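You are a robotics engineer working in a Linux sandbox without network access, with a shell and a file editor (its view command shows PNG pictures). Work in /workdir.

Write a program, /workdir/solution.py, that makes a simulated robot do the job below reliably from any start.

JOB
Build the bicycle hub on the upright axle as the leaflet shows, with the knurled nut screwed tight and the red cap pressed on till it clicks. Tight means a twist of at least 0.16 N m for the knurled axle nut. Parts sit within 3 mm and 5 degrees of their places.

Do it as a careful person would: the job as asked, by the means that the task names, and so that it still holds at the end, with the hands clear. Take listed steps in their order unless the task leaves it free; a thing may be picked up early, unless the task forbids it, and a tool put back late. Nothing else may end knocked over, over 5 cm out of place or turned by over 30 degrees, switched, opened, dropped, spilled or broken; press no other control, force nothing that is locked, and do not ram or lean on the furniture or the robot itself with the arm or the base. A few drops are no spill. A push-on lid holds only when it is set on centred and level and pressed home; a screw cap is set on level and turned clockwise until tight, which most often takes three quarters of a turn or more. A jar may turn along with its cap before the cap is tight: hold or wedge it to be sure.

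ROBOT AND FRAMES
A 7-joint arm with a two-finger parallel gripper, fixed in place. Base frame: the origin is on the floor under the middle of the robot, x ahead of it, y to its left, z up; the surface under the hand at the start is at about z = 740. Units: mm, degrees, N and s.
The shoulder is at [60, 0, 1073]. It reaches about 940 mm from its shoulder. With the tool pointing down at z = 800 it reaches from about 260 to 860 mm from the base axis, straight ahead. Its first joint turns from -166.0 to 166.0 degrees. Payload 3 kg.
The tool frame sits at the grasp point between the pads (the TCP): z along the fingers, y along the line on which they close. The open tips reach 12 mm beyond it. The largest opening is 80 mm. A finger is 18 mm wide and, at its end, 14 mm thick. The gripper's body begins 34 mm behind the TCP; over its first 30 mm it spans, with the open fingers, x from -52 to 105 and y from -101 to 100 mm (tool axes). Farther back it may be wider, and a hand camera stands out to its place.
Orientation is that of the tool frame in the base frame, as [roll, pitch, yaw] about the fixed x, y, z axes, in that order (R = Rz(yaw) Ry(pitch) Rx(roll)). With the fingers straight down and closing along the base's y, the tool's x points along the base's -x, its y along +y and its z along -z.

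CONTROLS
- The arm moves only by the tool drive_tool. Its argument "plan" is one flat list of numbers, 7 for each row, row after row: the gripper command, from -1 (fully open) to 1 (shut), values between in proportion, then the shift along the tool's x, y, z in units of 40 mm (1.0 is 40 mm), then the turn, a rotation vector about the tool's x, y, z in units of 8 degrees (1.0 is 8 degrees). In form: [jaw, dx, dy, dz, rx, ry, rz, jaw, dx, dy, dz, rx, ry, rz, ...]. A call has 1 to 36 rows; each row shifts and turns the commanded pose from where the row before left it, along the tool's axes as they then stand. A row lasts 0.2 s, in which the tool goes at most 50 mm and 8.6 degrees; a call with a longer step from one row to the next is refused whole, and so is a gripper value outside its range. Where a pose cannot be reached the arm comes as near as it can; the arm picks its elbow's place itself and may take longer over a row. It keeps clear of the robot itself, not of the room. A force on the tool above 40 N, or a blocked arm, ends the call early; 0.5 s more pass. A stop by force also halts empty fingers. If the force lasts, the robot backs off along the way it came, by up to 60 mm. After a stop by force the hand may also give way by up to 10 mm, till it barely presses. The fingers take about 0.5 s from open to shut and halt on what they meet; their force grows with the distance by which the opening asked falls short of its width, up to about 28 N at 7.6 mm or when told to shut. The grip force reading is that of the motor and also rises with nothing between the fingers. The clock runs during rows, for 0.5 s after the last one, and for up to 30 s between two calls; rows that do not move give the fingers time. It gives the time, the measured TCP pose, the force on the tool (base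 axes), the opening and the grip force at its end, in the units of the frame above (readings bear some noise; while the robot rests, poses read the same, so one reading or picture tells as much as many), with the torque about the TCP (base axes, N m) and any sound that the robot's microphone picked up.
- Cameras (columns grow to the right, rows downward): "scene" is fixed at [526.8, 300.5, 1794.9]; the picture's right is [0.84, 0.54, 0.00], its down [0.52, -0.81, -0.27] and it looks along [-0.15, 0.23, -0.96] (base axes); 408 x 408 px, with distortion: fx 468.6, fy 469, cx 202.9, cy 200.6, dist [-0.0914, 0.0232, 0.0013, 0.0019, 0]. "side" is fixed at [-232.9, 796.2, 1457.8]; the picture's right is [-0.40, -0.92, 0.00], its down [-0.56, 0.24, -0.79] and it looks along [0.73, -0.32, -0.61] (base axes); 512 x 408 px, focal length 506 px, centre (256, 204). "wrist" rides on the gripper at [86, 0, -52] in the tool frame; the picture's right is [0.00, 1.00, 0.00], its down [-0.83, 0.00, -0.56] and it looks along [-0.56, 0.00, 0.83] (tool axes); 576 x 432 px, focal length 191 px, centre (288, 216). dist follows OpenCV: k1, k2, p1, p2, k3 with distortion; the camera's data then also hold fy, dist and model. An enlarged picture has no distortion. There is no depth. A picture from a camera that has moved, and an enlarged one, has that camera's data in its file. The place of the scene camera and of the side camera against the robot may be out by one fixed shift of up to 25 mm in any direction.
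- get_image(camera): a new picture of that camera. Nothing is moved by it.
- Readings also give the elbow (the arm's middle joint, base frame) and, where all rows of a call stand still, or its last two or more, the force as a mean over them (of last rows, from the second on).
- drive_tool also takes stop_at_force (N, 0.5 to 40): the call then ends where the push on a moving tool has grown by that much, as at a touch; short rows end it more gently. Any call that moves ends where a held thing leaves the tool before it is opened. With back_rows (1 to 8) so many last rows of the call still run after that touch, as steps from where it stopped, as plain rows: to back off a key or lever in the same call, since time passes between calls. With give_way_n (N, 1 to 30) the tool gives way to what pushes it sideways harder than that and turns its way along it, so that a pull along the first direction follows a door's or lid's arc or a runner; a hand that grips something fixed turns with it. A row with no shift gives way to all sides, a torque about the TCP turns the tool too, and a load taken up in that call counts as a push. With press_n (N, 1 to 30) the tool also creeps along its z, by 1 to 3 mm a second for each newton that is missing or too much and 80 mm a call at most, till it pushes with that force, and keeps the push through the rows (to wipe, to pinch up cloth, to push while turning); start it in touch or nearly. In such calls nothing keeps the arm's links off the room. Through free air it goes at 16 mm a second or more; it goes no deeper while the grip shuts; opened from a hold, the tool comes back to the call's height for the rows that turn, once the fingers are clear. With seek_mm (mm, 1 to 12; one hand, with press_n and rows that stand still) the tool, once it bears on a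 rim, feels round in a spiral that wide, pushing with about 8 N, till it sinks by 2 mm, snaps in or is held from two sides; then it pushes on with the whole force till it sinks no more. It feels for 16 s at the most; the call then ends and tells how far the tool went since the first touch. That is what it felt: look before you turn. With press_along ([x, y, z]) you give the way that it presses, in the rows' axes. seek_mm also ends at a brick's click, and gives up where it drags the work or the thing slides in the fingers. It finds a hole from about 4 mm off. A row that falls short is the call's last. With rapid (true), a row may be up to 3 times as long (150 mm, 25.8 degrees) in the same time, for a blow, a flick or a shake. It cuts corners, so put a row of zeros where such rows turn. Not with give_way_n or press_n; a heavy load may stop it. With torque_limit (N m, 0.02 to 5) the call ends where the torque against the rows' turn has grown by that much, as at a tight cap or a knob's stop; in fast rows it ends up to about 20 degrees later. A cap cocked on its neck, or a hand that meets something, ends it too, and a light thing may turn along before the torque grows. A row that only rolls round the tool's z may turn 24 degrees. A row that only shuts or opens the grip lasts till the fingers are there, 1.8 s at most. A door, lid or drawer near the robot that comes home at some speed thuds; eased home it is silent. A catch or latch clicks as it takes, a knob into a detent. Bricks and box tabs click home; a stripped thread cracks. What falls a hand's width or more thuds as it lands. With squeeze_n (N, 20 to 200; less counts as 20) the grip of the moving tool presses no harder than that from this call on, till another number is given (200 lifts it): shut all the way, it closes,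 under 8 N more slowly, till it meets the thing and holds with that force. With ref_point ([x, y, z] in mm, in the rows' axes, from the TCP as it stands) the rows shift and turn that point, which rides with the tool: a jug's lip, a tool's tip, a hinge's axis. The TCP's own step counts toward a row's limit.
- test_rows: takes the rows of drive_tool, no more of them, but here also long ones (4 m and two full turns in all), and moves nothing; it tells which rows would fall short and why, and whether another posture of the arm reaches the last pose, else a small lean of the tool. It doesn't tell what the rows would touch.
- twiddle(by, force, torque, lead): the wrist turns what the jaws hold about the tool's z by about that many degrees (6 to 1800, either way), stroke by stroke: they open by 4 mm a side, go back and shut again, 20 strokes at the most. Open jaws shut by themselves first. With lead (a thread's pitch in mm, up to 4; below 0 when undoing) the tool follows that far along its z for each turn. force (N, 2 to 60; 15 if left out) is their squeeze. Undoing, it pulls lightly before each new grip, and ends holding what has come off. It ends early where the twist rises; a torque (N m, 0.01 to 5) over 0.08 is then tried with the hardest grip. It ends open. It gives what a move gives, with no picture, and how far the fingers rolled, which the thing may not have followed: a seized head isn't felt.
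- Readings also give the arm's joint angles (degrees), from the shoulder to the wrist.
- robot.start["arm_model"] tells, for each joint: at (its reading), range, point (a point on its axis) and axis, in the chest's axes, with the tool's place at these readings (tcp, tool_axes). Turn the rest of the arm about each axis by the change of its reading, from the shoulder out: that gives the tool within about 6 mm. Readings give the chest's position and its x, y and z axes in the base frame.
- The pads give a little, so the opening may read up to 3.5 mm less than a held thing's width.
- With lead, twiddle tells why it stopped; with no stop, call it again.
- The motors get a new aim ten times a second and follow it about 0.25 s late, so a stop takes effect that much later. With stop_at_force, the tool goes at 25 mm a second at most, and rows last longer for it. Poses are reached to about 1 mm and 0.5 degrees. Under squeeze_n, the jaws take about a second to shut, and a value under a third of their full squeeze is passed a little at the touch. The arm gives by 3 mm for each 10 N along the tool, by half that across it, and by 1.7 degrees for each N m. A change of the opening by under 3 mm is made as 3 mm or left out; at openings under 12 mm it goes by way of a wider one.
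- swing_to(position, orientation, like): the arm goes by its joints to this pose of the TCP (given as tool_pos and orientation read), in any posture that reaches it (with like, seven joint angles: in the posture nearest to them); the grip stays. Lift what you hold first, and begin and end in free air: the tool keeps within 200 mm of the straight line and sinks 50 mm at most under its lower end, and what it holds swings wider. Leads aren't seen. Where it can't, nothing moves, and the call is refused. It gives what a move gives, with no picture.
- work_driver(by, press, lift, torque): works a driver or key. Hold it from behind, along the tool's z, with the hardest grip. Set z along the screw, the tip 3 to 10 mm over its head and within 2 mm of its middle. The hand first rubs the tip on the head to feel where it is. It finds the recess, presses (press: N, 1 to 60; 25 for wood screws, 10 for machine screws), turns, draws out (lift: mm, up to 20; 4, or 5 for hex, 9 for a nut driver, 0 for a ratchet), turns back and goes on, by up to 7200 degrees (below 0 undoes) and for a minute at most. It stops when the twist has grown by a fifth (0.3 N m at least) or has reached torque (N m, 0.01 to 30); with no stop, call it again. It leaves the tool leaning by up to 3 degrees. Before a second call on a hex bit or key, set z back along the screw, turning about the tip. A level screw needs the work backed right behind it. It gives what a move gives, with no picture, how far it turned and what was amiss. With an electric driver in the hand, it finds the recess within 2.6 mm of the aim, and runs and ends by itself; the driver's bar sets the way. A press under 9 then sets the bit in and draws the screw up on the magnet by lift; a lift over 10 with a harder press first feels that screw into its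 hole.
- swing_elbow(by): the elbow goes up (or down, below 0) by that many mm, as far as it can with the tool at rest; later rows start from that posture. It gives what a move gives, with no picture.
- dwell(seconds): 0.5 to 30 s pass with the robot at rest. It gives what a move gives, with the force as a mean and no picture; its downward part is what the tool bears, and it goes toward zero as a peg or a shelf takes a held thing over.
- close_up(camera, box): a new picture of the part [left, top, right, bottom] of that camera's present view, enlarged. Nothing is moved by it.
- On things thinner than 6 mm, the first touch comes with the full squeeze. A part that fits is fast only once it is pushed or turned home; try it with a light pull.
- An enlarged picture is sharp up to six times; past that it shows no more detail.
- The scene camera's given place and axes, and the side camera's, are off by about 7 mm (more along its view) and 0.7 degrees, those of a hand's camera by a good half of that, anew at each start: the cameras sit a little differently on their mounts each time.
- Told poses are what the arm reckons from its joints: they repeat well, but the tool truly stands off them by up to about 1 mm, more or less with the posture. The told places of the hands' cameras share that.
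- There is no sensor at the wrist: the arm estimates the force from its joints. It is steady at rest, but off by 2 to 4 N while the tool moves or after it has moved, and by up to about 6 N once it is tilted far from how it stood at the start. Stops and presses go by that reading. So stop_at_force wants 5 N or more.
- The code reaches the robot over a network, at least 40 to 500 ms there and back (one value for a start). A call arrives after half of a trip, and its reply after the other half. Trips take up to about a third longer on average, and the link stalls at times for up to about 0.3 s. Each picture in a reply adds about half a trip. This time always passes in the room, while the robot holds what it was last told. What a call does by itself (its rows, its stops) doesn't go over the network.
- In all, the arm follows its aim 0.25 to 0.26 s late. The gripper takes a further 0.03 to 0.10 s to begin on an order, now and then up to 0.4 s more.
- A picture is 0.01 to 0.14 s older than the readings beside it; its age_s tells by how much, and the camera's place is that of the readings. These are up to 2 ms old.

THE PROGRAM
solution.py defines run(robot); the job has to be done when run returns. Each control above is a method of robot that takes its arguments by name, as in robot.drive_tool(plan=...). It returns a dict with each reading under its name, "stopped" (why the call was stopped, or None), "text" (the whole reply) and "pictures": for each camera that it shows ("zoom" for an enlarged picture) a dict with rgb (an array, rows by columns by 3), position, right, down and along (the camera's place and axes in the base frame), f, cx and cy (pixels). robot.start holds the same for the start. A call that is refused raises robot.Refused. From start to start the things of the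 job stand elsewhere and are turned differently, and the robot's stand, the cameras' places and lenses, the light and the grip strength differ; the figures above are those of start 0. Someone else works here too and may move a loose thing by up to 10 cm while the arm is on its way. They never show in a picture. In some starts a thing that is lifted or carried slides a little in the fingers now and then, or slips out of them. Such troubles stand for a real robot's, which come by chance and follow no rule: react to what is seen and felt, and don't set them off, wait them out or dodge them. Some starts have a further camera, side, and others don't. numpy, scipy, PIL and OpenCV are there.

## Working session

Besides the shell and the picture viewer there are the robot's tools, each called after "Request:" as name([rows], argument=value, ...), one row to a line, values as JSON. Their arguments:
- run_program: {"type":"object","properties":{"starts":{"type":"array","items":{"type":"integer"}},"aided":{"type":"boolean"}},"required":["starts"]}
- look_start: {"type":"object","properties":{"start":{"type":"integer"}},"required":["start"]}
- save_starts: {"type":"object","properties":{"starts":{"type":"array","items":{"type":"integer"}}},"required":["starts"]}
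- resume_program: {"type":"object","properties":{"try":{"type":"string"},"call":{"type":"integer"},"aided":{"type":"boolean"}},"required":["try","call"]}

Start 0 reads:
time: 0.0
tool_pos: [352.0, 336.4, 1145.4]
orientation: [-179.9, 0.0, -179.9]
contact_force: [0.0, 0.0, 0.0]
moment: [0.0, 0.0, 0.0]
width: 80.0
grasp_force: 0.1
joint angles: [47.1, -20.4, 1.7, 129.1, 0.6, 71.3, 48.4]
elbow: [36.0, -22.0, 1398.0]
chest position: [0.1, 0.1, 1073.0]
chest axes: [[1.0, 0.0, 0.0], [0.0, 1.0, 0.0], [0.0, 0.0, 1.0]]
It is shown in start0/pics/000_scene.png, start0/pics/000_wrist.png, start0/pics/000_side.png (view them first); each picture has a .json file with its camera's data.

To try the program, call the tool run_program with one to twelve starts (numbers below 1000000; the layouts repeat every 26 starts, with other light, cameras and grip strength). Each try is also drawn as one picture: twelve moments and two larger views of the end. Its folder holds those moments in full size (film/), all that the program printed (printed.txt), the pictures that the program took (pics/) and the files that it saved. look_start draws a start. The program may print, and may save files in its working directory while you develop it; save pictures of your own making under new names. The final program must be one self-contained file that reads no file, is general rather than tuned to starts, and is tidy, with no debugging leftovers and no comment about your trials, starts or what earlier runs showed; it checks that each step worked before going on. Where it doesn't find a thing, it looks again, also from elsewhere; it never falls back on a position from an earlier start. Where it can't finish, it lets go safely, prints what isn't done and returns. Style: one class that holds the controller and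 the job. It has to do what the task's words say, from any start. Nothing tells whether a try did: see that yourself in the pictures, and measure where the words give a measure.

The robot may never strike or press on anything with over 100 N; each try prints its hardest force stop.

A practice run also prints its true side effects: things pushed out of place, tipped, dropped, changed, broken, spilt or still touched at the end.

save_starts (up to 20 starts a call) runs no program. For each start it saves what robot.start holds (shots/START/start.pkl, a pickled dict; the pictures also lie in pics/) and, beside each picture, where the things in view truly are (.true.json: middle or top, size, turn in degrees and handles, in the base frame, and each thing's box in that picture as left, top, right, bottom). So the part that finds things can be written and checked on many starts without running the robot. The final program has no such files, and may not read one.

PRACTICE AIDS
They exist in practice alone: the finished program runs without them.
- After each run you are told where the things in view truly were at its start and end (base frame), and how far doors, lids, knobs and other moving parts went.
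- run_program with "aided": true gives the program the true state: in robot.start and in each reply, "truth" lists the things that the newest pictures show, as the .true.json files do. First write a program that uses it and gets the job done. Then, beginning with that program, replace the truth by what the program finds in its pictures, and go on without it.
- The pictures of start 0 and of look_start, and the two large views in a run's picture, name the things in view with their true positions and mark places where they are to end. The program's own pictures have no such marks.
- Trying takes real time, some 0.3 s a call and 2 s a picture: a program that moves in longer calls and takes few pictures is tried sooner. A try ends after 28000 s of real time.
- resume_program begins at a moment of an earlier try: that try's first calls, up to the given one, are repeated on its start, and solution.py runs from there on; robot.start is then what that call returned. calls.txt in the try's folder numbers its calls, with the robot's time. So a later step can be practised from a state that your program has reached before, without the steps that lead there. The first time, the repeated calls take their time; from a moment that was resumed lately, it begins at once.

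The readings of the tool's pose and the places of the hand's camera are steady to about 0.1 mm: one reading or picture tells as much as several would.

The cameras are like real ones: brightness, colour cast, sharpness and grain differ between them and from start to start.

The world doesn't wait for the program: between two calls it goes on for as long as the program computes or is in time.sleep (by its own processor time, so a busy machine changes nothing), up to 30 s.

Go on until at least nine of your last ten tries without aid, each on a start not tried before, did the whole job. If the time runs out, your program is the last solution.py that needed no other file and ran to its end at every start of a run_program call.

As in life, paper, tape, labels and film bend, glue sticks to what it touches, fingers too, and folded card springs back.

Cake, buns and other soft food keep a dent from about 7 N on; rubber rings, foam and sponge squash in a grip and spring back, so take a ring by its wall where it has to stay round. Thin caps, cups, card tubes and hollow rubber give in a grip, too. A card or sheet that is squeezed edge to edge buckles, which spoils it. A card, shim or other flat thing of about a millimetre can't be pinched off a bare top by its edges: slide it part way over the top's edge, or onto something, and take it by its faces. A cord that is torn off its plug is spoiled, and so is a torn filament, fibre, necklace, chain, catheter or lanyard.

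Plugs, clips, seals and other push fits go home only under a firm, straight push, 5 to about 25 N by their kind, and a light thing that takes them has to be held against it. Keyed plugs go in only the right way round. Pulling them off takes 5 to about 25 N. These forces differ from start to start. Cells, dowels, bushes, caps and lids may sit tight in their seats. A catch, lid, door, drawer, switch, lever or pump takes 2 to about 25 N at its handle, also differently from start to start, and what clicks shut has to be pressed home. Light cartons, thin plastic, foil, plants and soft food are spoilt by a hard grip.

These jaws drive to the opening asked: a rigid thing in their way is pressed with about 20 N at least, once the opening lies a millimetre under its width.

```bash
cd /workdir; ls -laR . | head -50; cat start0/pics/*.json; nproc; free -g; python3 -c "import cv2, scipy, numpy; print(cv2.__version__, scipy.__version__, numpy.__version__)"; pip list 2>/dev/null
```

```text
.:
total 16
drwxr-xr-x  4 agent agent 4096 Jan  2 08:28 .
drwxr-xr-x 22 root  root  4096 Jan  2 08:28 ..
drwxr-xr-x  2 agent agent 4096 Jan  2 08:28 pics
drwxr-xr-x  3 agent agent 4096 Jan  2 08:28 start0

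./pics:
total 8
drwxr-xr-x 2 agent agent 4096 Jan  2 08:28 .
drwxr-xr-x 4 agent agent 4096 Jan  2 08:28 ..

./start0:
total 12
drwxr-xr-x 3 agent agent 4096 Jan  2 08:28 .
drwxr-xr-x 4 agent agent 4096 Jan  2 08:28 ..
drwxr-xr-x 2 agent agent 4096 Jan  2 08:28 pics

./start0/pics:
total 796
drwxr-xr-x 2 agent agent   4096 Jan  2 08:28 .
drwxr-xr-x 3 agent agent   4096 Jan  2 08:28 ..
-rw-r--r-- 1 agent agent    273 Jan  1  1970 000_scene.json
-rw-r--r-- 1 agent agent 221160 Jan  1  1970 000_scene.png
-rw-r--r-- 1 agent agent    197 Jan  1  1970 000_side.json
-rw-r--r-- 1 agent agent 257460 Jan  1  1970 000_side.png
-rw-r--r-- 1 agent agent    192 Jan  1  1970 000_wrist.json
-rw-r--r-- 1 agent agent 315238 Jan  1  1970 000_wrist.png
{"position": [526.8, 300.5, 1794.9], "right": [0.8415, 0.5403, 0.0], "down": [0.5201, -0.8099, -0.2711], "along": [-0.1465, 0.2282, -0.9625], "f": 468.6, "cx": 202.9, "cy": 200.6, "fy": 469.0, "dist": [-0.0914, 0.0232, 0.0013, 0.0019, 0], "model": "radial", "age_s": 0.034}{"position": [-232.9, 796.2, 1457.8], "right": [-0.4011, -0.916, 0.0], "down": [-0.5575, 0.2441, -0.7935], "along": [0.7268, -0.3183, -0.6086], "f": 505.6, "cx": 256.0, "cy": 204.0, "age_s": 0.029}{"position": [265.3, 336.1, 1197.2], "right": [-0.0018, 1.0, -0.0012], "down": [0.8265, 0.0022, 0.5629], "along": [0.5629, -0.0, -0.8265], "f": 191.0, "cx": 288.0, "cy": 216.0, "age_s": 0.045}2
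               total        used        free      shared  buff/cache   available
Mem:               3           0           3           0           0           3
Swap:              0           0           0
4.12.0 1.16.1 2.3.5
```

View /workdir/start0/pics/000_scene.png

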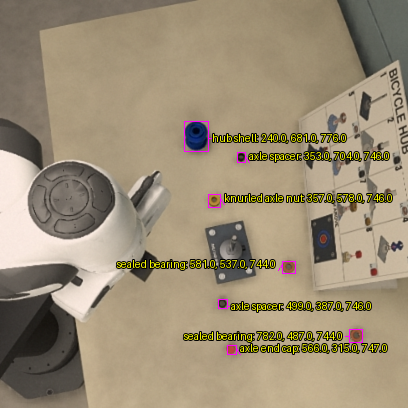

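View /workdir/start0/pics/000_wrist.png

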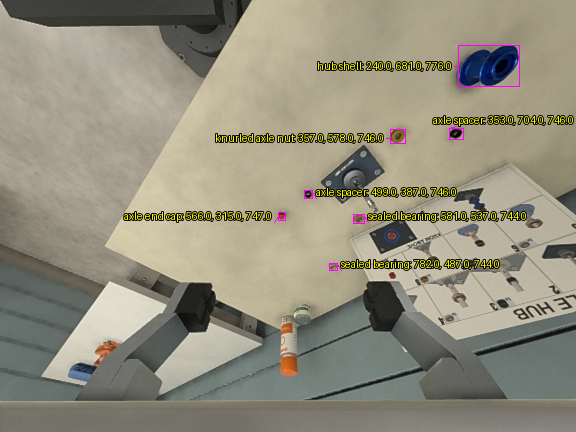

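View /workdir/start0/pics/000_side.png

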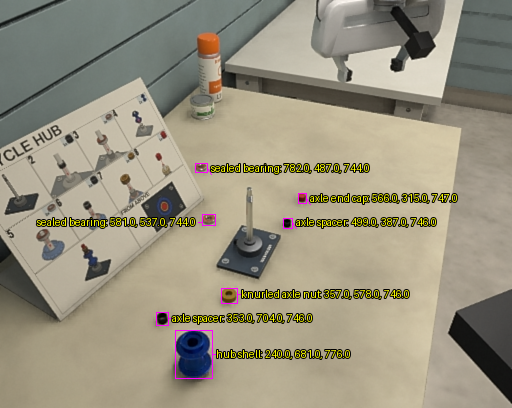

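Request:
save_starts(starts=[0,1,2,3,4,5,6,7,8,9,10,11,12])

```text
shots/0: start.pkl, pics/000_scene.true.json, pics/000_wrist.true.json, pics/000_side.true.json
shots/1: start.pkl, pics/000_scene.true.json, pics/000_wrist.true.json, pics/000_side.true.json
shots/2: start.pkl, pics/000_scene.true.json, pics/000_wrist.true.json, pics/000_side.true.json
shots/3: start.pkl, pics/000_scene.true.json, pics/000_wrist.true.json, pics/000_side.true.json
shots/4: start.pkl, pics/000_scene.true.json, pics/000_wrist.true.json, pics/000_side.true.json
shots/5: start.pkl, pics/000_scene.true.json, pics/000_wrist.true.json, pics/000_side.true.json
shots/6: start.pkl, pics/000_scene.true.json, pics/000_wrist.true.json, pics/000_side.true.json
shots/7: start.pkl, pics/000_scene.true.json, pics/000_wrist.true.json, pics/000_side.true.json
shots/8: start.pkl, pics/000_scene.true.json, pics/000_wrist.true.json, pics/000_side.true.json
shots/9: start.pkl, pics/000_scene.true.json, pics/000_wrist.true.json, pics/000_side.true.json
shots/10: start.pkl, pics/000_scene.true.json, pics/000_wrist.true.json, pics/000_side.true.json
shots/11: start.pkl, pics/000_scene.true.json, pics/000_wrist.true.json, pics/000_side.true.json
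shots/12: start.pkl, pics/000_scene.true.json, pics/000_wrist.true.json, pics/000_side.true.json
```

```bash
cd /workdir; cat shots/0/pics/000_scene.true.json; echo; cat shots/0/pics/000_wrist.true.json; echo; python3 -c "
import pickle
s=pickle.load(open('shots/0/start.pkl','rb'))
for k,v in s.items():
    if k=='pictures':
        for c,p in v.items(): print(c,{a:(b if a!='rgb' else b.shape) for a,b in p.items()})
    else: print(k,':',v)
"; ls shots/*/pics | head -30
```

```text
{"time_s": 0.0, "things": [{"name": "axle spacer", "centre": [353.0, 704.0, 746.0], "size": [18.0, 18.0, 13.0], "yaw": 56.0, "tilt": 0, "foot_top_z": [740.0, 753.0], "box": [237, 152, 245, 162]}, {"name": "sealed bearing", "centre": [581.0, 537.0, 744.0], "size": [27.0, 27.0, 8.0], "yaw": 19.0, "tilt": 0, "foot_top_z": [740.0, 748.0], "box": [282, 261, 295, 273]}, {"name": "hub shell", "centre": [240.0, 681.0, 776.0], "size": [52.0, 52.0, 72.0], "yaw": 52.0, "tilt": 0, "foot_top_z": [740.0, 812.0], "box": [184, 121, 208, 151]}, {"name": "sealed bearing", "centre": [782.0, 487.0, 744.0], "size": [27.0, 27.0, 8.0], "yaw": 139.0, "tilt": 0, "foot_top_z": [740.0, 748.0], "box": [349, 329, 362, 342]}, {"name": "axle spacer", "centre": [499.0, 387.0, 746.0], "size": [18.0, 18.0, 13.0], "yaw": -140.0, "tilt": 0, "foot_top_z": [740.0, 753.0], "box": [218, 299, 227, 308]}, {"name": "knurled axle nut", "centre": [357.0, 578.0, 746.0], "size": [27.0, 27.0, 12.0], "yaw": -21.0, "tilt": 0, "foot_top_z": [740.0, 752.0], "box": [208, 194, 220, 207]}, {"name": "axle end cap", "centre": [566.0, 315.0, 747.0], "size": [19.0, 19.0, 15.0], "yaw": -123.0, "tilt": 0, "foot_top_z": [740.0, 755.0], "box": [227, 345, 236, 354]}]}
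{"time_s": 0.0, "things": [{"name": "axle spacer", "centre": [353.0, 704.0, 746.0], "size": [18.0, 18.0, 13.0], "yaw": 56.0, "tilt": 0, "foot_top_z": [740.0, 753.0], "box": [449, 128, 463, 139]}, {"name": "sealed bearing", "centre": [581.0, 537.0, 744.0], "size": [27.0, 27.0, 8.0], "yaw": 19.0, "tilt": 0, "foot_top_z": [740.0, 748.0], "box": [353, 214, 364, 223]}, {"name": "hub shell", "centre": [240.0, 681.0, 776.0], "size": [52.0, 52.0, 72.0], "yaw": 52.0, "tilt": 0, "foot_top_z": [740.0, 812.0], "box": [458, 45, 519, 86]}, {"name": "sealed bearing", "centre": [782.0, 487.0, 744.0], "size": [27.0, 27.0, 8.0], "yaw": 139.0, "tilt": 0, "foot_top_z": [740.0, 748.0], "box": [329, 263, 337, 270]}, {"name": "axle spacer", "centre": [499.0, 387.0, 746.0], "size": [18.0, 18.0, 13.0], "yaw": -140.0, "tilt": 0, "foot_top_z": [740.0, 753.0], "box": [304, 190, 312, 198]}, {"name": "knurled axle nut", "centre": [357.0, 578.0, 746.0], "size": [27.0, 27.0, 12.0], "yaw": -21.0, "tilt": 0, "foot_top_z": [740.0, 752.0], "box": [390, 129, 405, 143]}, {"name": "axle end cap", "centre": [566.0, 315.0, 747.0], "size": [19.0, 19.0, 15.0], "yaw": -123.0, "tilt": 0, "foot_top_z": [740.0, 755.0], "box": [278, 212, 285, 220]}]}
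stopped : None
text : time: 0.0
tool_pos: [352.0, 336.4, 1145.4]
orientation: [-179.9, 0.0, -179.9]
contact_force: [0.0, 0.0, 0.0]
moment: [0.0, 0.0, 0.0]
width: 80.0
grasp_force: 0.1
joint angles: [47.1, -20.4, 1.7, 129.1, 0.6, 71.3, 48.4]
elbow: [36.0, -22.0, 1398.0]
chest position: [0.1, 0.1, 1073.0]
chest axes: [[1.0, 0.0, 0.0], [0.0, 1.0, 0.0], [0.0, 0.0, 1.0]]
time : 0.0
tool_pos : [352.0, 336.4, 1145.4]
orientation : [-179.9, 0.0, -179.9]
contact_force : [0.0, 0.0, 0.0]
moment : [0.0, 0.0, 0.0]
width : 80.0
grasp_force : 0.1
joint angles : [47.1, -20.4, 1.7, 129.1, 0.6, 71.3, 48.4]
elbow : [36.0, -22.0, 1398.0]
chest position : [0.1, 0.1, 1073.0]
chest axes : [[1.0, 0.0, 0.0], [0.0, 1.0, 0.0], [0.0, 0.0, 1.0]]
scene {'position': array([ 526.8,  300.5, 1794.9]), 'right': array([0.8415, 0.5403, 0.    ]), 'down': array([ 0.5201, -0.8099, -0.2711]), 'along': array([-0.1465,  0.2282, -0.9625]), 'f': 468.6, 'cx': 202.9, 'cy': 200.6, 'fy': 469.0, 'dist': array([-0.0914,  0.0232,  0.0013,  0.0019,  0.    ]), 'model': 'radial', 'age_s': 0.034, 'rgb': (408, 408, 3)}
wrist {'position': array([ 265.3,  336.1, 1197.2]), 'right': array([-0.0018,  1.    , -0.0012]), 'down': array([0.8265, 0.0022, 0.5629]), 'along': array([ 0.5629, -0.    , -0.8265]), 'f': 191.0, 'cx': 288.0, 'cy': 216.0, 'age_s': 0.045, 'rgb': (432, 576, 3)}
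side {'position': array([-232.9,  796.2, 1457.8]), 'right': array([-0.4011, -0.916 ,  0.    ]), 'down': array([-0.5575,  0.2441, -0.7935]), 'along': array([ 0.7268, -0.3183, -0.6086]), 'f': 505.6, 'cx': 256.0, 'cy': 204.0, 'age_s': 0.029, 'rgb': (408, 512, 3)}
arm_model : {'at': [47.09, -20.36, 1.73, 129.1, 0.59, 71.28, 48.42], 'range': [[-164.0, 164.0], [-99.0, 99.0], [-164.0, 164.0], [6.0, 174.0], [-164.0, 164.0], [-33.0, 179.0], [-209.0, 119.0]], 'point': [[60.0, 0.0, 0.0], [60.0, 0.0, 0.0], [-14.8, -80.5, 296.3], [36.0, -22.2, 324.9], [293.7, 270.7, 279.6], [293.7, 270.7, 279.6], [352.1, 336.5, 172.6]], 'axis': [[0.0, 0.0, 1.0], [-0.7324, 0.6808, 0.0], [-0.2369, -0.2548, 0.9375], [-0.7514, 0.6598, -0.0105], [0.6273, 0.7093, -0.3214], [-0.7493, 0.6623, -0.0008], [0.0003, -0.0009, -1.0]], 'slides': [False, False, False, False, False, False, False], 'tcp': [352.1, 336.4, 72.6], 'tool_axes': [[-1.0, -0.0019, -0.0003], [-0.0019, 1.0, -0.0009], [0.0003, -0.0009, -1.0]]}
shots/0/pics:
000_scene.json
000_scene.png
000_scene.true.json
000_side.json
000_side.png
000_side.true.json
000_wrist.json
000_wrist.png
000_wrist.true.json

shots/1/pics:
000_scene.json
000_scene.png
000_scene.true.json
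000_side.json
000_side.png
000_side.true.json
000_wrist.json
000_wrist.png
000_wrist.true.json

shots/10/pics:
000_scene.json
000_scene.png
000_scene.true.json
000_side.json
000_side.png
000_side.true.json
000_wrist.json
```

Request:
save_starts(starts=[13,14,15,16,17,18,19,20,21,22,23,24,25])

```text
shots/13: start.pkl, pics/000_scene.true.json, pics/000_wrist.true.json, pics/000_side.true.json
shots/14: start.pkl, pics/000_scene.true.json, pics/000_wrist.true.json, pics/000_side.true.json
shots/15: start.pkl, pics/000_scene.true.json, pics/000_wrist.true.json, pics/000_side.true.json
shots/16: start.pkl, pics/000_scene.true.json, pics/000_wrist.true.json, pics/000_side.true.json
shots/17: start.pkl, pics/000_scene.true.json, pics/000_wrist.true.json, pics/000_side.true.json
shots/18: start.pkl, pics/000_scene.true.json, pics/000_wrist.true.json, pics/000_side.true.json
shots/19: start.pkl, pics/000_scene.true.json, pics/000_wrist.true.json, pics/000_side.true.json
shots/20: start.pkl, pics/000_scene.true.json, pics/000_wrist.true.json, pics/000_side.true.json
shots/21: start.pkl, pics/000_scene.true.json, pics/000_wrist.true.json, pics/000_side.true.json
shots/22: start.pkl, pics/000_scene.true.json, pics/000_wrist.true.json, pics/000_side.true.json
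shots/23: start.pkl, pics/000_scene.true.json, pics/000_wrist.true.json, pics/000_side.true.json
shots/24: start.pkl, pics/000_scene.true.json, pics/000_wrist.true.json, pics/000_side.true.json
shots/25: start.pkl, pics/000_scene.true.json, pics/000_wrist.true.json, pics/000_side.true.json
```

```bash
cd /workdir; mkdir -p dev; cat > dev/ls.py <<'E'
import pickle, json, numpy as np, cv2
for i in range(26):
    s=pickle.load(open(f'shots/{i}/start.pkl','rb'))
    print(i, s['tool_pos'], s['orientation'], list(s['pictures']), s['chest position'], s['joint angles'], [ (c,p['rgb'].shape[:2],p['f']) for c,p in s['pictures'].items()])
    seen={}
    for c in s['pictures']:
        for t in json.load(open(f'shots/{i}/pics/000_{c}.true.json'))['things']:
            seen[(t['name'],tuple(t['centre']))]=t
    for k in sorted(seen): 
        t=seen[k]; print('    ',t['name'],t['centre'],t['size'],t['tilt'], 'r=%.0f'%np.hypot(*t['centre'][:2]))
for cam in ['scene','wrist','side']:
    ims=[]
    for i in range(26):
        s=pickle.load(open(f'shots/{i}/start.pkl','rb'))
        im=s['pictures'][cam]['rgb'][:,:,::-1].copy() if cam in s['pictures'] else np.zeros((408,512,3),np.uint8)
        im=cv2.resize(im,{'scene':(408,408),'wrist':(576,432),'side':(512,408)}[cam])
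        cv2.putText(im,str(i),(5,25),0,0.9,(0,255,255),2)
        ims.append(im)
    ims+= [ims[0]*0]*10
    for k in range(3):
        cv2.imwrite(f'dev/m_{cam}{k}.png',np.vstack([np.hstack(ims[k*9+r*3:k*9+r*3+3]) for r in range(3)]))
E
python3 dev/ls.py
```

```text
0 [352.0, 336.4, 1145.4] [-179.9, 0.0, -179.9] ['scene', 'wrist', 'side'] [0.1, 0.1, 1073.0] [47.1, -20.4, 1.7, 129.1, 0.6, 71.3, 48.4] [('scene', (408, 408), 468.6), ('wrist', (432, 576), 191.0), ('side', (408, 512), 505.6)]
     axle end cap [566.0, 315.0, 747.0] [19.0, 19.0, 15.0] 0 r=648
     axle spacer [353.0, 704.0, 746.0] [18.0, 18.0, 13.0] 0 r=788
     axle spacer [499.0, 387.0, 746.0] [18.0, 18.0, 13.0] 0 r=631
     hub shell [240.0, 681.0, 776.0] [52.0, 52.0, 72.0] 0 r=722
     knurled axle nut [357.0, 578.0, 746.0] [27.0, 27.0, 12.0] 0 r=679
     sealed bearing [581.0, 537.0, 744.0] [27.0, 27.0, 8.0] 0 r=791
     sealed bearing [782.0, 487.0, 744.0] [27.0, 27.0, 8.0] 0 r=921
1 [385.9, 76.9, 1187.3] [180.0, 0.0, 179.9] ['scene', 'wrist', 'side'] [0.0, -0.0, 1073.0] [8.2, -41.1, 3.8, 138.9, 2.5, 82.1, 10.7] [('scene', (408, 408), 405.3), ('wrist', (432, 576), 191.0), ('side', (408, 512), 476.8)]
     axle end cap [538.0, -24.0, 747.0] [19.0, 19.0, 15.0] 0 r=539
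     axle spacer [473.0, 161.0, 746.0] [18.0, 18.0, 13.0] 0 r=500
     axle spacer [627.0, -35.0, 746.0] [18.0, 18.0, 13.0] 0 r=628
     hub shell [597.0, 375.0, 776.0] [52.0, 52.0, 72.0] 0 r=705
     knurled axle nut [552.0, 188.0, 746.0] [27.0, 27.0, 12.0] 0 r=583
     sealed bearing [383.0, -118.0, 744.0] [27.0, 27.0, 8.0] 0 r=401
     sealed bearing [676.0, 76.0, 744.0] [27.0, 27.0, 8.0] 0 r=680
2 [13.3, 382.0, 1120.4] [180.0, 0.0, 180.0] ['scene', 'wrist', 'side'] [0.1, 0.0, 1073.1] [61.6, -36.2, 29.9, 141.1, 18.1, 72.2, 80.8] [('scene', (408, 408), 491.2), ('wrist', (432, 576), 191.0), ('side', (408, 512), 477.8)]
     axle end cap [596.0, 487.0, 747.0] [19.0, 19.0, 15.0] 0 r=770
     axle spacer [445.0, 677.0, 746.0] [18.0, 18.0, 13.0] 0 r=810
     axle spacer [577.0, 569.0, 746.0] [18.0, 18.0, 13.0] 0 r=810
     hub shell [356.0, 709.0, 776.0] [52.0, 52.0, 72.0] 0 r=793
     knurled axle nut [558.0, 392.0, 746.0] [27.0, 27.0, 12.0] 0 r=682
     sealed bearing [476.0, 432.0, 744.0] [27.0, 27.0, 8.0] 0 r=643
     sealed bearing [509.0, 370.0, 744.0] [27.0, 27.0, 8.0] 0 r=629
3 [169.6, 442.5, 1104.1] [-180.0, -0.1, 179.9] ['scene', 'wrist', 'side'] [-0.0, -0.2, 1072.8] [75.2, -17.2, 0.7, 132.3, 0.4, 64.9, 75.8] [('scene', (408, 408), 495.8), ('wrist', (432, 576), 191.0), ('side', (408, 512), 476.7)]
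     axle end cap [509.0, 607.0, 747.0] [19.0, 19.0, 15.0] 0 r=792
     axle spacer [638.0, 381.0, 746.0] [18.0, 18.0, 13.0] 0 r=743
     axle spacer [767.0, 357.0, 746.0] [18.0, 18.0, 13.0] 0 r=846
     hub shell [600.0, 511.0, 776.0] [52.0, 52.0, 72.0] 0 r=788
     knurled axle nut [408.0, 479.0, 746.0] [27.0, 27.0, 12.0] 0 r=629
     sealed bearing [395.0, 593.0, 744.0] [27.0, 27.0, 8.0] 0 r=713
     sealed bearing [451.0, 342.0, 744.0] [27.0, 27.0, 8.0] 0 r=566
4 [373.5, 99.7, 1166.8] [-180.0, -0.1, -179.9] ['scene', 'wrist', 'side'] [-0.1, 0.2, 1073.1] [15.2, -42.3, 1.9, 142.7, 1.3, 79.7, 16.2] [('scene', (408, 408), 452.4), ('wrist', (432, 576), 191.0), ('side', (408, 512), 533.1)]
     axle end cap [765.0, 359.0, 747.0] [19.0, 19.0, 15.0] 0 r=845
     axle spacer [554.0, 383.0, 746.0] [18.0, 18.0, 13.0] 0 r=674
     axle spacer [603.0, 201.0, 746.0] [18.0, 18.0, 13.0] 0 r=636
     hub shell [695.0, 383.0, 776.0] [52.0, 52.0, 72.0] 0 r=794
     knurled axle nut [778.0, 187.0, 746.0] [27.0, 27.0, 12.0] 0 r=800
     sealed bearing [491.0, 526.0, 744.0] [27.0, 27.0, 8.0] 0 r=720
     sealed bearing [855.0, 216.0, 744.0] [27.0, 27.0, 8.0] 0 r=882
5 [370.4, 288.8, 1150.7] [180.0, 0.0, -180.0] ['scene', 'wrist', 'side'] [-0.1, 0.2, 1072.9] [42.0, -24.3, 0.8, 131.9, 0.4, 72.4, 42.6] [('scene', (408, 408), 495.8), ('wrist', (432, 576), 191.0), ('side', (408, 512), 512.5)]
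     axle end cap [558.0, -63.0, 747.0] [19.0, 19.0, 15.0] 0 r=562
     axle spacer [669.0, 100.0, 746.0] [18.0, 18.0, 13.0] 0 r=676
     axle spacer [702.0, -130.0, 746.0] [18.0, 18.0, 13.0] 0 r=714
     hub shell [454.0, 15.0, 776.0] [52.0, 52.0, 72.0] 0 r=454
     knurled axle nut [670.0, 50.0, 746.0] [27.0, 27.0, 12.0] 0 r=672
     sealed bearing [620.0, 176.0, 744.0] [27.0, 27.0, 8.0] 0 r=644
     sealed bearing [631.0, -230.0, 744.0] [27.0, 27.0, 8.0] 0 r=672
6 [396.6, -220.0, 1132.6] [-180.0, 0.0, 180.0] ['scene', 'wrist', 'side'] [-0.1, -0.3, 1073.0] [-28.0, -28.0, -4.5, 137.6, -2.2, 70.4, -31.2] [('scene', (408, 408), 423.0), ('wrist', (432, 576), 191.0), ('side', (408, 512), 521.1)]
     axle end cap [304.0, -349.0, 747.0] [19.0, 19.0, 15.0] 0 r=463
     axle spacer [441.0, -558.0, 746.0] [18.0, 18.0, 13.0] 0 r=711
     axle spacer [495.0, -536.0, 746.0] [18.0, 18.0, 13.0] 0 r=730
     hub shell [630.0, -384.0, 776.0] [52.0, 52.0, 72.0] 0 r=738
     knurled axle nut [324.0, -669.0, 746.0] [27.0, 27.0, 12.0] 0 r=743
     sealed bearing [552.0, -503.0, 744.0] [27.0, 27.0, 8.0] 0 r=747
     sealed bearing [678.0, -264.0, 744.0] [27.0, 27.0, 8.0] 0 r=728
7 [433.9, -107.6, 1169.4] [179.9, -0.1, 179.9] ['scene', 'wrist', 'side'] [0.1, 0.1, 1072.9] [-13.4, -30.9, -2.2, 134.4, -1.1, 76.5, -14.9] [('scene', (408, 408), 412.5), ('wrist', (432, 576), 191.0), ('side', (408, 512), 540.7)]
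     axle end cap [778.0, -90.0, 747.0] [19.0, 19.0, 15.0] 0 r=783
     axle spacer [761.0, -43.0, 746.0] [18.0, 18.0, 13.0] 0 r=762
     axle spacer [878.0, 56.0, 746.0] [18.0, 18.0, 13.0] 0 r=880
     hub shell [642.0, 250.0, 776.0] [52.0, 52.0, 72.0] 0 r=689
     knurled axle nut [914.0, -106.0, 746.0] [27.0, 27.0, 12.0] 0 r=920
     sealed bearing [645.0, 9.0, 744.0] [27.0, 27.0, 8.0] 0 r=645
     sealed bearing [796.0, 189.0, 744.0] [27.0, 27.0, 8.0] 0 r=818
8 [541.3, -45.4, 1121.5] [-180.0, 0.0, 179.9] ['scene', 'wrist', 'side'] [-0.0, -0.1, 1072.9] [-4.1, -13.1, -1.2, 125.6, -0.3, 67.4, -5.1] [('scene', (408, 408), 427.8), ('wrist', (432, 576), 191.0), ('side', (408, 512), 560.5)]
     axle end cap [491.0, 208.0, 747.0] [19.0, 19.0, 15.0] 0 r=533
     axle spacer [603.0, 531.0, 746.0] [18.0, 18.0, 13.0] 0 r=803
     axle spacer [652.0, 387.0, 746.0] [18.0, 18.0, 13.0] 0 r=758
     hub shell [613.0, 280.0, 776.0] [52.0, 52.0, 72.0] 0 r=674
     knurled axle nut [476.0, 397.0, 746.0] [27.0, 27.0, 12.0] 0 r=620
     sealed bearing [692.0, 134.0, 744.0] [27.0, 27.0, 8.0] 0 r=705
     sealed bearing [692.0, 531.0, 744.0] [27.0, 27.0, 8.0] 0 r=872
9 [362.5, 120.3, 1137.0] [180.0, 0.0, 179.9] ['scene', 'wrist', 'side'] [-0.1, 0.1, 1073.0] [23.7, -43.0, -1.6, 147.5, -1.1, 75.4, 22.9] [('scene', (408, 408), 495.8), ('wrist', (432, 576), 191.0), ('side', (408, 512), 532.2)]
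     axle end cap [523.0, 203.0, 747.0] [19.0, 19.0, 15.0] 0 r=561
     axle spacer [721.0, 136.0, 746.0] [18.0, 18.0, 13.0] 0 r=734
     axle spacer [767.0, 59.0, 746.0] [18.0, 18.0, 13.0] 0 r=769
     hub shell [743.0, 216.0, 776.0] [52.0, 52.0, 72.0] 0 r=774
     knurled axle nut [596.0, 363.0, 746.0] [27.0, 27.0, 12.0] 0 r=698
     sealed bearing [584.0, 260.0, 744.0] [27.0, 27.0, 8.0] 0 r=639
     sealed bearing [725.0, -66.0, 744.0] [27.0, 27.0, 8.0] 0 r=728
10 [328.1, 357.3, 1109.2] [180.0, 0.0, -180.0] ['scene', 'wrist', 'side'] [-0.0, -0.1, 1073.1] [52.4, -19.1, 0.7, 133.3, 0.2, 65.8, 52.9] [('scene', (408, 408), 470.7), ('wrist', (432, 576), 191.0), ('side', (408, 512), 495.9)]
     axle end cap [675.0, 221.0, 747.0] [19.0, 19.0, 15.0] 0 r=710
     axle spacer [478.0, 301.0, 746.0] [18.0, 18.0, 13.0] 0 r=565
     axle spacer [522.0, 51.0, 746.0] [18.0, 18.0, 13.0] 0 r=524
     hub shell [656.0, 520.0, 776.0] [52.0, 52.0, 72.0] 0 r=837
     knurled axle nut [602.0, 121.0, 746.0] [27.0, 27.0, 12.0] 0 r=614
     sealed bearing [422.0, 262.0, 744.0] [27.0, 27.0, 8.0] 0 r=497
     sealed bearing [678.0, 89.0, 744.0] [27.0, 27.0, 8.0] 0 r=684
11 [385.3, 267.9, 1167.8] [179.9, 0.0, -179.9] ['scene', 'wrist', 'side'] [0.0, 0.0, 1072.9] [38.0, -25.0, 1.2, 130.0, 0.5, 75.0, 38.9] [('scene', (408, 408), 495.8), ('wrist', (432, 576), 191.0), ('side', (408, 512), 552.8)]
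     axle end cap [624.0, 451.0, 747.0] [19.0, 19.0, 15.0] 0 r=770
     axle spacer [345.0, 483.0, 746.0] [18.0, 18.0, 13.0] 0 r=594
     axle spacer [525.0, 314.0, 746.0] [18.0, 18.0, 13.0] 0 r=612
     hub shell [331.0, 702.0, 776.0] [52.0, 52.0, 72.0] 0 r=776
     knurled axle nut [537.0, 571.0, 746.0] [27.0, 27.0, 12.0] 0 r=784
     sealed bearing [357.0, 422.0, 744.0] [27.0, 27.0, 8.0] 0 r=553
     sealed bearing [548.0, 449.0, 744.0] [27.0, 27.0, 8.0] 0 r=708
12 [15.6, 425.0, 1132.1] [-180.0, 0.0, -180.0] ['scene', 'wrist', 'side'] [0.1, 0.1, 1073.1] [56.2, -28.8, 34.2, 133.2, 16.5, 72.0, 81.7] [('scene', (408, 408), 456.7), ('wrist', (432, 576), 191.0), ('side', (408, 512), 560.5)]
     axle end cap [637.0, 479.0, 747.0] [19.0, 19.0, 15.0] 0 r=797
     axle spacer [358.0, 635.0, 746.0] [18.0, 18.0, 13.0] 0 r=729
     axle spacer [573.0, 389.0, 746.0] [18.0, 18.0, 13.0] 0 r=693
     hub shell [374.0, 571.0, 776.0] [52.0, 52.0, 72.0] 0 r=683
     knurled axle nut [376.0, 381.0, 746.0] [27.0, 27.0, 12.0] 0 r=535
     sealed bearing [320.0, 506.0, 744.0] [27.0, 27.0, 8.0] 0 r=599
     sealed bearing [812.0, 446.0, 744.0] [27.0, 27.0, 8.0] 0 r=926
13 [340.0, -173.9, 1156.8] [-180.0, 0.0, -180.0] ['scene', 'wrist', 'side'] [0.2, 0.0, 1073.2] [-16.8, -43.2, -11.5, 144.0, -8.0, 78.8, -23.7] [('scene', (408, 408), 410.1), ('wrist', (432, 576), 191.0), ('side', (408, 512), 520.1)]
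     axle end cap [612.0, -159.0, 747.0] [19.0, 19.0, 15.0] 0 r=632
     axle spacer [466.0, 72.0, 746.0] [18.0, 18.0, 13.0] 0 r=472
     axle spacer [571.0, 181.0, 746.0] [18.0, 18.0, 13.0] 0 r=599
     hub shell [382.0, 223.0, 776.0] [52.0, 52.0, 72.0] 0 r=442
     knurled axle nut [524.0, -76.0, 746.0] [27.0, 27.0, 12.0] 0 r=529
     sealed bearing [714.0, 286.0, 744.0] [27.0, 27.0, 8.0] 0 r=769
     sealed bearing [728.0, -101.0, 744.0] [27.0, 27.0, 8.0] 0 r=735
14 [393.2, 82.4, 1146.5] [180.0, 0.0, -180.0] ['scene', 'wrist', 'side'] [0.1, 0.2, 1073.1] [10.7, -39.5, 2.5, 143.9, 1.7, 75.5, 12.2] [('scene', (408, 408), 492.6), ('wrist', (432, 576), 191.0), ('side', (408, 512), 488.3)]
     axle end cap [430.0, 455.0, 747.0] [19.0, 19.0, 15.0] 0 r=626
     axle spacer [397.0, 652.0, 746.0] [18.0, 18.0, 13.0] 0 r=763
     axle spacer [688.0, 481.0, 746.0] [18.0, 18.0, 13.0] 0 r=839
     hub shell [529.0, 650.0, 776.0] [52.0, 52.0, 72.0] 0 r=838
     knurled axle nut [577.0, 595.0, 746.0] [27.0, 27.0, 12.0] 0 r=829
     sealed bearing [537.0, 341.0, 744.0] [27.0, 27.0, 8.0] 0 r=636
     sealed bearing [614.0, 556.0, 744.0] [27.0, 27.0, 8.0] 0 r=828
15 [335.0, -350.4, 1109.2] [180.0, 0.0, -180.0] ['scene', 'wrist', 'side'] [0.1, 0.2, 1073.2] [1.2, -29.2, -46.6, 132.5, -22.1, 69.9, -33.5] [('scene', (408, 408), 495.2), ('wrist', (432, 576), 191.0), ('side', (408, 512), 560.5)]
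     axle end cap [351.0, -537.0, 747.0] [19.0, 19.0, 15.0] 0 r=642
     axle spacer [355.0, -368.0, 746.0] [18.0, 18.0, 13.0] 0 r=511
     axle spacer [539.0, -463.0, 746.0] [18.0, 18.0, 13.0] 0 r=711
     hub shell [526.0, -363.0, 776.0] [52.0, 52.0, 72.0] 0 r=639
     knurled axle nut [284.0, -558.0, 746.0] [27.0, 27.0, 12.0] 0 r=626
     sealed bearing [327.0, -668.0, 744.0] [27.0, 27.0, 8.0] 0 r=744
     sealed bearing [375.0, -588.0, 744.0] [27.0, 27.0, 8.0] 0 r=697
16 [273.0, -261.1, 1142.0] [179.9, 0.0, 179.9] ['scene', 'wrist', 'side'] [-0.1, -0.2, 1073.1] [-24.1, -43.9, -21.0, 144.9, -14.7, 77.6, -36.3] [('scene', (408, 408), 495.8), ('wrist', (432, 576), 191.0), ('side', (408, 512), 558.8)]
     axle end cap [795.0, -78.0, 747.0] [19.0, 19.0, 15.0] 0 r=799
     axle spacer [657.0, -246.0, 746.0] [18.0, 18.0, 13.0] 0 r=702
     axle spacer [672.0, 147.0, 746.0] [18.0, 18.0, 13.0] 0 r=688
     hub shell [656.0, -164.0, 776.0] [52.0, 52.0, 72.0] 0 r=676
     knurled axle nut [846.0, -64.0, 746.0] [27.0, 27.0, 12.0] 0 r=848
     sealed bearing [595.0, -22.0, 744.0] [27.0, 27.0, 8.0] 0 r=595
     sealed bearing [779.0, -241.0, 744.0] [27.0, 27.0, 8.0] 0 r=815
17 [308.6, 375.1, 1135.3] [-180.0, 0.0, -180.0] ['scene', 'wrist', 'side'] [-0.1, -0.0, 1073.1] [56.2, -19.3, 0.2, 129.7, 0.1, 69.6, 56.3] [('scene', (408, 408), 384.9), ('wrist', (432, 576), 191.0), ('side', (408, 512), 560.5)]
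     axle end cap [735.0, 298.0, 747.0] [19.0, 19.0, 15.0] 0 r=793
     axle spacer [393.0, 550.0, 746.0] [18.0, 18.0, 13.0] 0 r=676
     axle spacer [530.0, 260.0, 746.0] [18.0, 18.0, 13.0] 0 r=590
     hub shell [343.0, 605.0, 776.0] [52.0, 52.0, 72.0] 0 r=695
     knurled axle nut [489.0, 311.0, 746.0] [27.0, 27.0, 12.0] 0 r=580
     sealed bearing [429.0, 326.0, 744.0] [27.0, 27.0, 8.0] 0 r=539
     sealed bearing [468.0, 559.0, 744.0] [27.0, 27.0, 8.0] 0 r=729
18 [471.5, 175.2, 1130.1] [180.0, 0.0, -180.0] ['scene', 'wrist', 'side'] [0.0, 0.0, 1073.0] [22.4, -19.7, 0.6, 130.8, 0.2, 68.9, 22.9] [('scene', (408, 408), 449.8), ('wrist', (432, 576), 191.0), ('side', (408, 512), 560.5)]
     axle end cap [698.0, -166.0, 747.0] [19.0, 19.0, 15.0] 0 r=717
     axle spacer [539.0, -168.0, 746.0] [18.0, 18.0, 13.0] 0 r=565
     axle spacer [656.0, 31.0, 746.0] [18.0, 18.0, 13.0] 0 r=657
     hub shell [609.0, 221.0, 776.0] [52.0, 52.0, 72.0] 0 r=648
     knurled axle nut [448.0, 19.0, 746.0] [27.0, 27.0, 12.0] 0 r=448
     sealed bearing [527.0, -76.0, 744.0] [27.0, 27.0, 8.0] 0 r=532
     sealed bearing [643.0, 317.0, 744.0] [27.0, 27.0, 8.0] 0 r=717
19 [422.0, -325.5, 1096.6] [-180.0, 0.0, -180.0] ['scene', 'wrist', 'side'] [0.1, -0.1, 1073.1] [22.4, -23.4, -58.4, 126.9, -21.5, 67.4, -25.1] [('scene', (408, 408), 373.2), ('wrist', (432, 576), 191.0), ('side', (408, 512), 471.4)]
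     axle end cap [638.0, -80.0, 747.0] [19.0, 19.0, 15.0] 0 r=643
     axle spacer [586.0, -133.0, 746.0] [18.0, 18.0, 13.0] 0 r=601
     axle spacer [739.0, 100.0, 746.0] [18.0, 18.0, 13.0] 0 r=746
     hub shell [521.0, 292.0, 776.0] [52.0, 52.0, 72.0] 0 r=597
     knurled axle nut [518.0, -194.0, 746.0] [27.0, 27.0, 12.0] 0 r=553
     sealed bearing [581.0, -304.0, 744.0] [27.0, 27.0, 8.0] 0 r=656
     sealed bearing [743.0, 169.0, 744.0] [27.0, 27.0, 8.0] 0 r=762
20 [398.3, 99.7, 1084.7] [-180.0, 0.0, -180.0] ['scene', 'wrist', 'side'] [0.0, -0.1, 1073.2] [16.0, -35.9, 0.4, 150.6, 0.2, 65.3, 16.2] [('scene', (408, 408), 495.8), ('wrist', (432, 576), 191.0), ('side', (408, 512), 560.5)]
     axle end cap [275.0, 561.0, 747.0] [19.0, 19.0, 15.0] 0 r=625
     axle spacer [481.0, 513.0, 746.0] [18.0, 18.0, 13.0] 0 r=703
     axle spacer [510.0, 448.0, 746.0] [18.0, 18.0, 13.0] 0 r=679
     hub shell [428.0, 679.0, 776.0] [52.0, 52.0, 72.0] 0 r=803
     knurled axle nut [257.0, 664.0, 746.0] [27.0, 27.0, 12.0] 0 r=712
     sealed bearing [306.0, 758.0, 744.0] [27.0, 27.0, 8.0] 0 r=817
     sealed bearing [317.0, 696.0, 744.0] [27.0, 27.0, 8.0] 0 r=765
21 [399.1, 95.4, 1105.1] [-180.0, -0.1, -180.0] ['scene', 'wrist', 'side'] [0.0, 0.1, 1072.9] [14.5, -36.8, 1.1, 148.2, 0.7, 68.7, 15.1] [('scene', (408, 408), 424.3), ('wrist', (432, 576), 191.0), ('side', (408, 512), 560.5)]
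     axle end cap [635.0, 144.0, 747.0] [19.0, 19.0, 15.0] 0 r=651
     axle spacer [653.0, 301.0, 746.0] [18.0, 18.0, 13.0] 0 r=719
     axle spacer [677.0, 211.0, 746.0] [18.0, 18.0, 13.0] 0 r=709
     hub shell [437.0, 268.0, 776.0] [52.0, 52.0, 72.0] 0 r=513
     knurled axle nut [577.0, 91.0, 746.0] [27.0, 27.0, 12.0] 0 r=584
     sealed bearing [662.0, 399.0, 744.0] [27.0, 27.0, 8.0] 0 r=773
     sealed bearing [704.0, 118.0, 744.0] [27.0, 27.0, 8.0] 0 r=714
22 [406.1, 302.1, 1159.7] [-180.0, 0.1, -180.0] ['scene', 'wrist', 'side'] [0.2, -0.0, 1073.0] [40.3, -18.2, 0.8, 125.1, 0.2, 73.1, 40.9] [('scene', (408, 408), 415.7), ('wrist', (432, 576), 191.0), ('side', (408, 512), 527.0)]
     axle end cap [477.0, -76.0, 747.0] [19.0, 19.0, 15.0] 0 r=483
     axle spacer [538.0, 260.0, 746.0] [18.0, 18.0, 13.0] 0 r=598
     axle spacer [641.0, -204.0, 746.0] [18.0, 18.0, 13.0] 0 r=673
     hub shell [531.0, 124.0, 776.0] [52.0, 52.0, 72.0] 0 r=545
     knurled axle nut [687.0, 129.0, 746.0] [27.0, 27.0, 12.0] 0 r=699
     sealed bearing [590.0, -101.0, 744.0] [27.0, 27.0, 8.0] 0 r=599
     sealed bearing [625.0, 220.0, 744.0] [27.0, 27.0, 8.0] 0 r=663
23 [382.1, 398.4, 1084.7] [-180.0, 0.0, -180.0] ['scene', 'wrist', 'side'] [0.1, -0.2, 1073.0] [50.3, -6.6, 0.7, 124.2, 0.1, 62.3, 51.0] [('scene', (408, 408), 390.8), ('wrist', (432, 576), 191.0), ('side', (408, 512), 540.1)]
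     axle end cap [609.0, 320.0, 747.0] [19.0, 19.0, 15.0] 0 r=688
     axle spacer [675.0, 392.0, 746.0] [18.0, 18.0, 13.0] 0 r=781
     axle spacer [683.0, 328.0, 746.0] [18.0, 18.0, 13.0] 0 r=758
     hub shell [415.0, 547.0, 776.0] [52.0, 52.0, 72.0] 0 r=687
     knurled axle nut [806.0, 424.0, 746.0] [27.0, 27.0, 12.0] 0 r=911
     sealed bearing [391.0, 679.0, 744.0] [27.0, 27.0, 8.0] 0 r=784
     sealed bearing [504.0, 580.0, 744.0] [27.0, 27.0, 8.0] 0 r=768
24 [344.3, 385.8, 1100.5] [-180.0, 0.0, -179.9] ['scene', 'wrist', 'side'] [-0.1, -0.1, 1073.0] [53.5, -13.0, 0.1, 128.7, 0.0, 64.3, 53.5] [('scene', (408, 408), 450.7), ('wrist', (432, 576), 191.0), ('side', (408, 512), 531.3)]
     axle end cap [317.0, 609.0, 747.0] [19.0, 19.0, 15.0] 0 r=687
     axle spacer [298.0, 684.0, 746.0] [18.0, 18.0, 13.0] 0 r=746
     axle spacer [756.0, 462.0, 746.0] [18.0, 18.0, 13.0] 0 r=886
     hub shell [307.0, 512.0, 776.0] [52.0, 52.0, 72.0] 0 r=597
     knurled axle nut [427.0, 359.0, 746.0] [27.0, 27.0, 12.0] 0 r=558
     sealed bearing [264.0, 582.0, 744.0] [27.0, 27.0, 8.0] 0 r=639
     sealed bearing [507.0, 355.0, 744.0] [27.0, 27.0, 8.0] 0 r=619
25 [494.9, 20.3, 1134.1] [-180.0, 0.0, -180.0] ['scene', 'wrist', 'side'] [-0.1, 0.0, 1073.2] [2.2, -21.9, 0.4, 132.2, 0.2, 69.7, 2.5] [('scene', (408, 408), 495.8), ('wrist', (432, 576), 191.0), ('side', (408, 512), 544.6)]
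     axle end cap [555.0, 131.0, 747.0] [19.0, 19.0, 15.0] 0 r=570
     axle spacer [697.0, -104.0, 746.0] [18.0, 18.0, 13.0] 0 r=705
     axle spacer [749.0, 207.0, 746.0] [18.0, 18.0, 13.0] 0 r=777
     hub shell [723.0, -6.0, 776.0] [52.0, 52.0, 72.0] 0 r=723
     knurled axle nut [611.0, -160.0, 746.0] [27.0, 27.0, 12.0] 0 r=632
     sealed bearing [627.0, 134.0, 744.0] [27.0, 27.0, 8.0] 0 r=641
     sealed bearing [643.0, -88.0, 744.0] [27.0, 27.0, 8.0] 0 r=649
```

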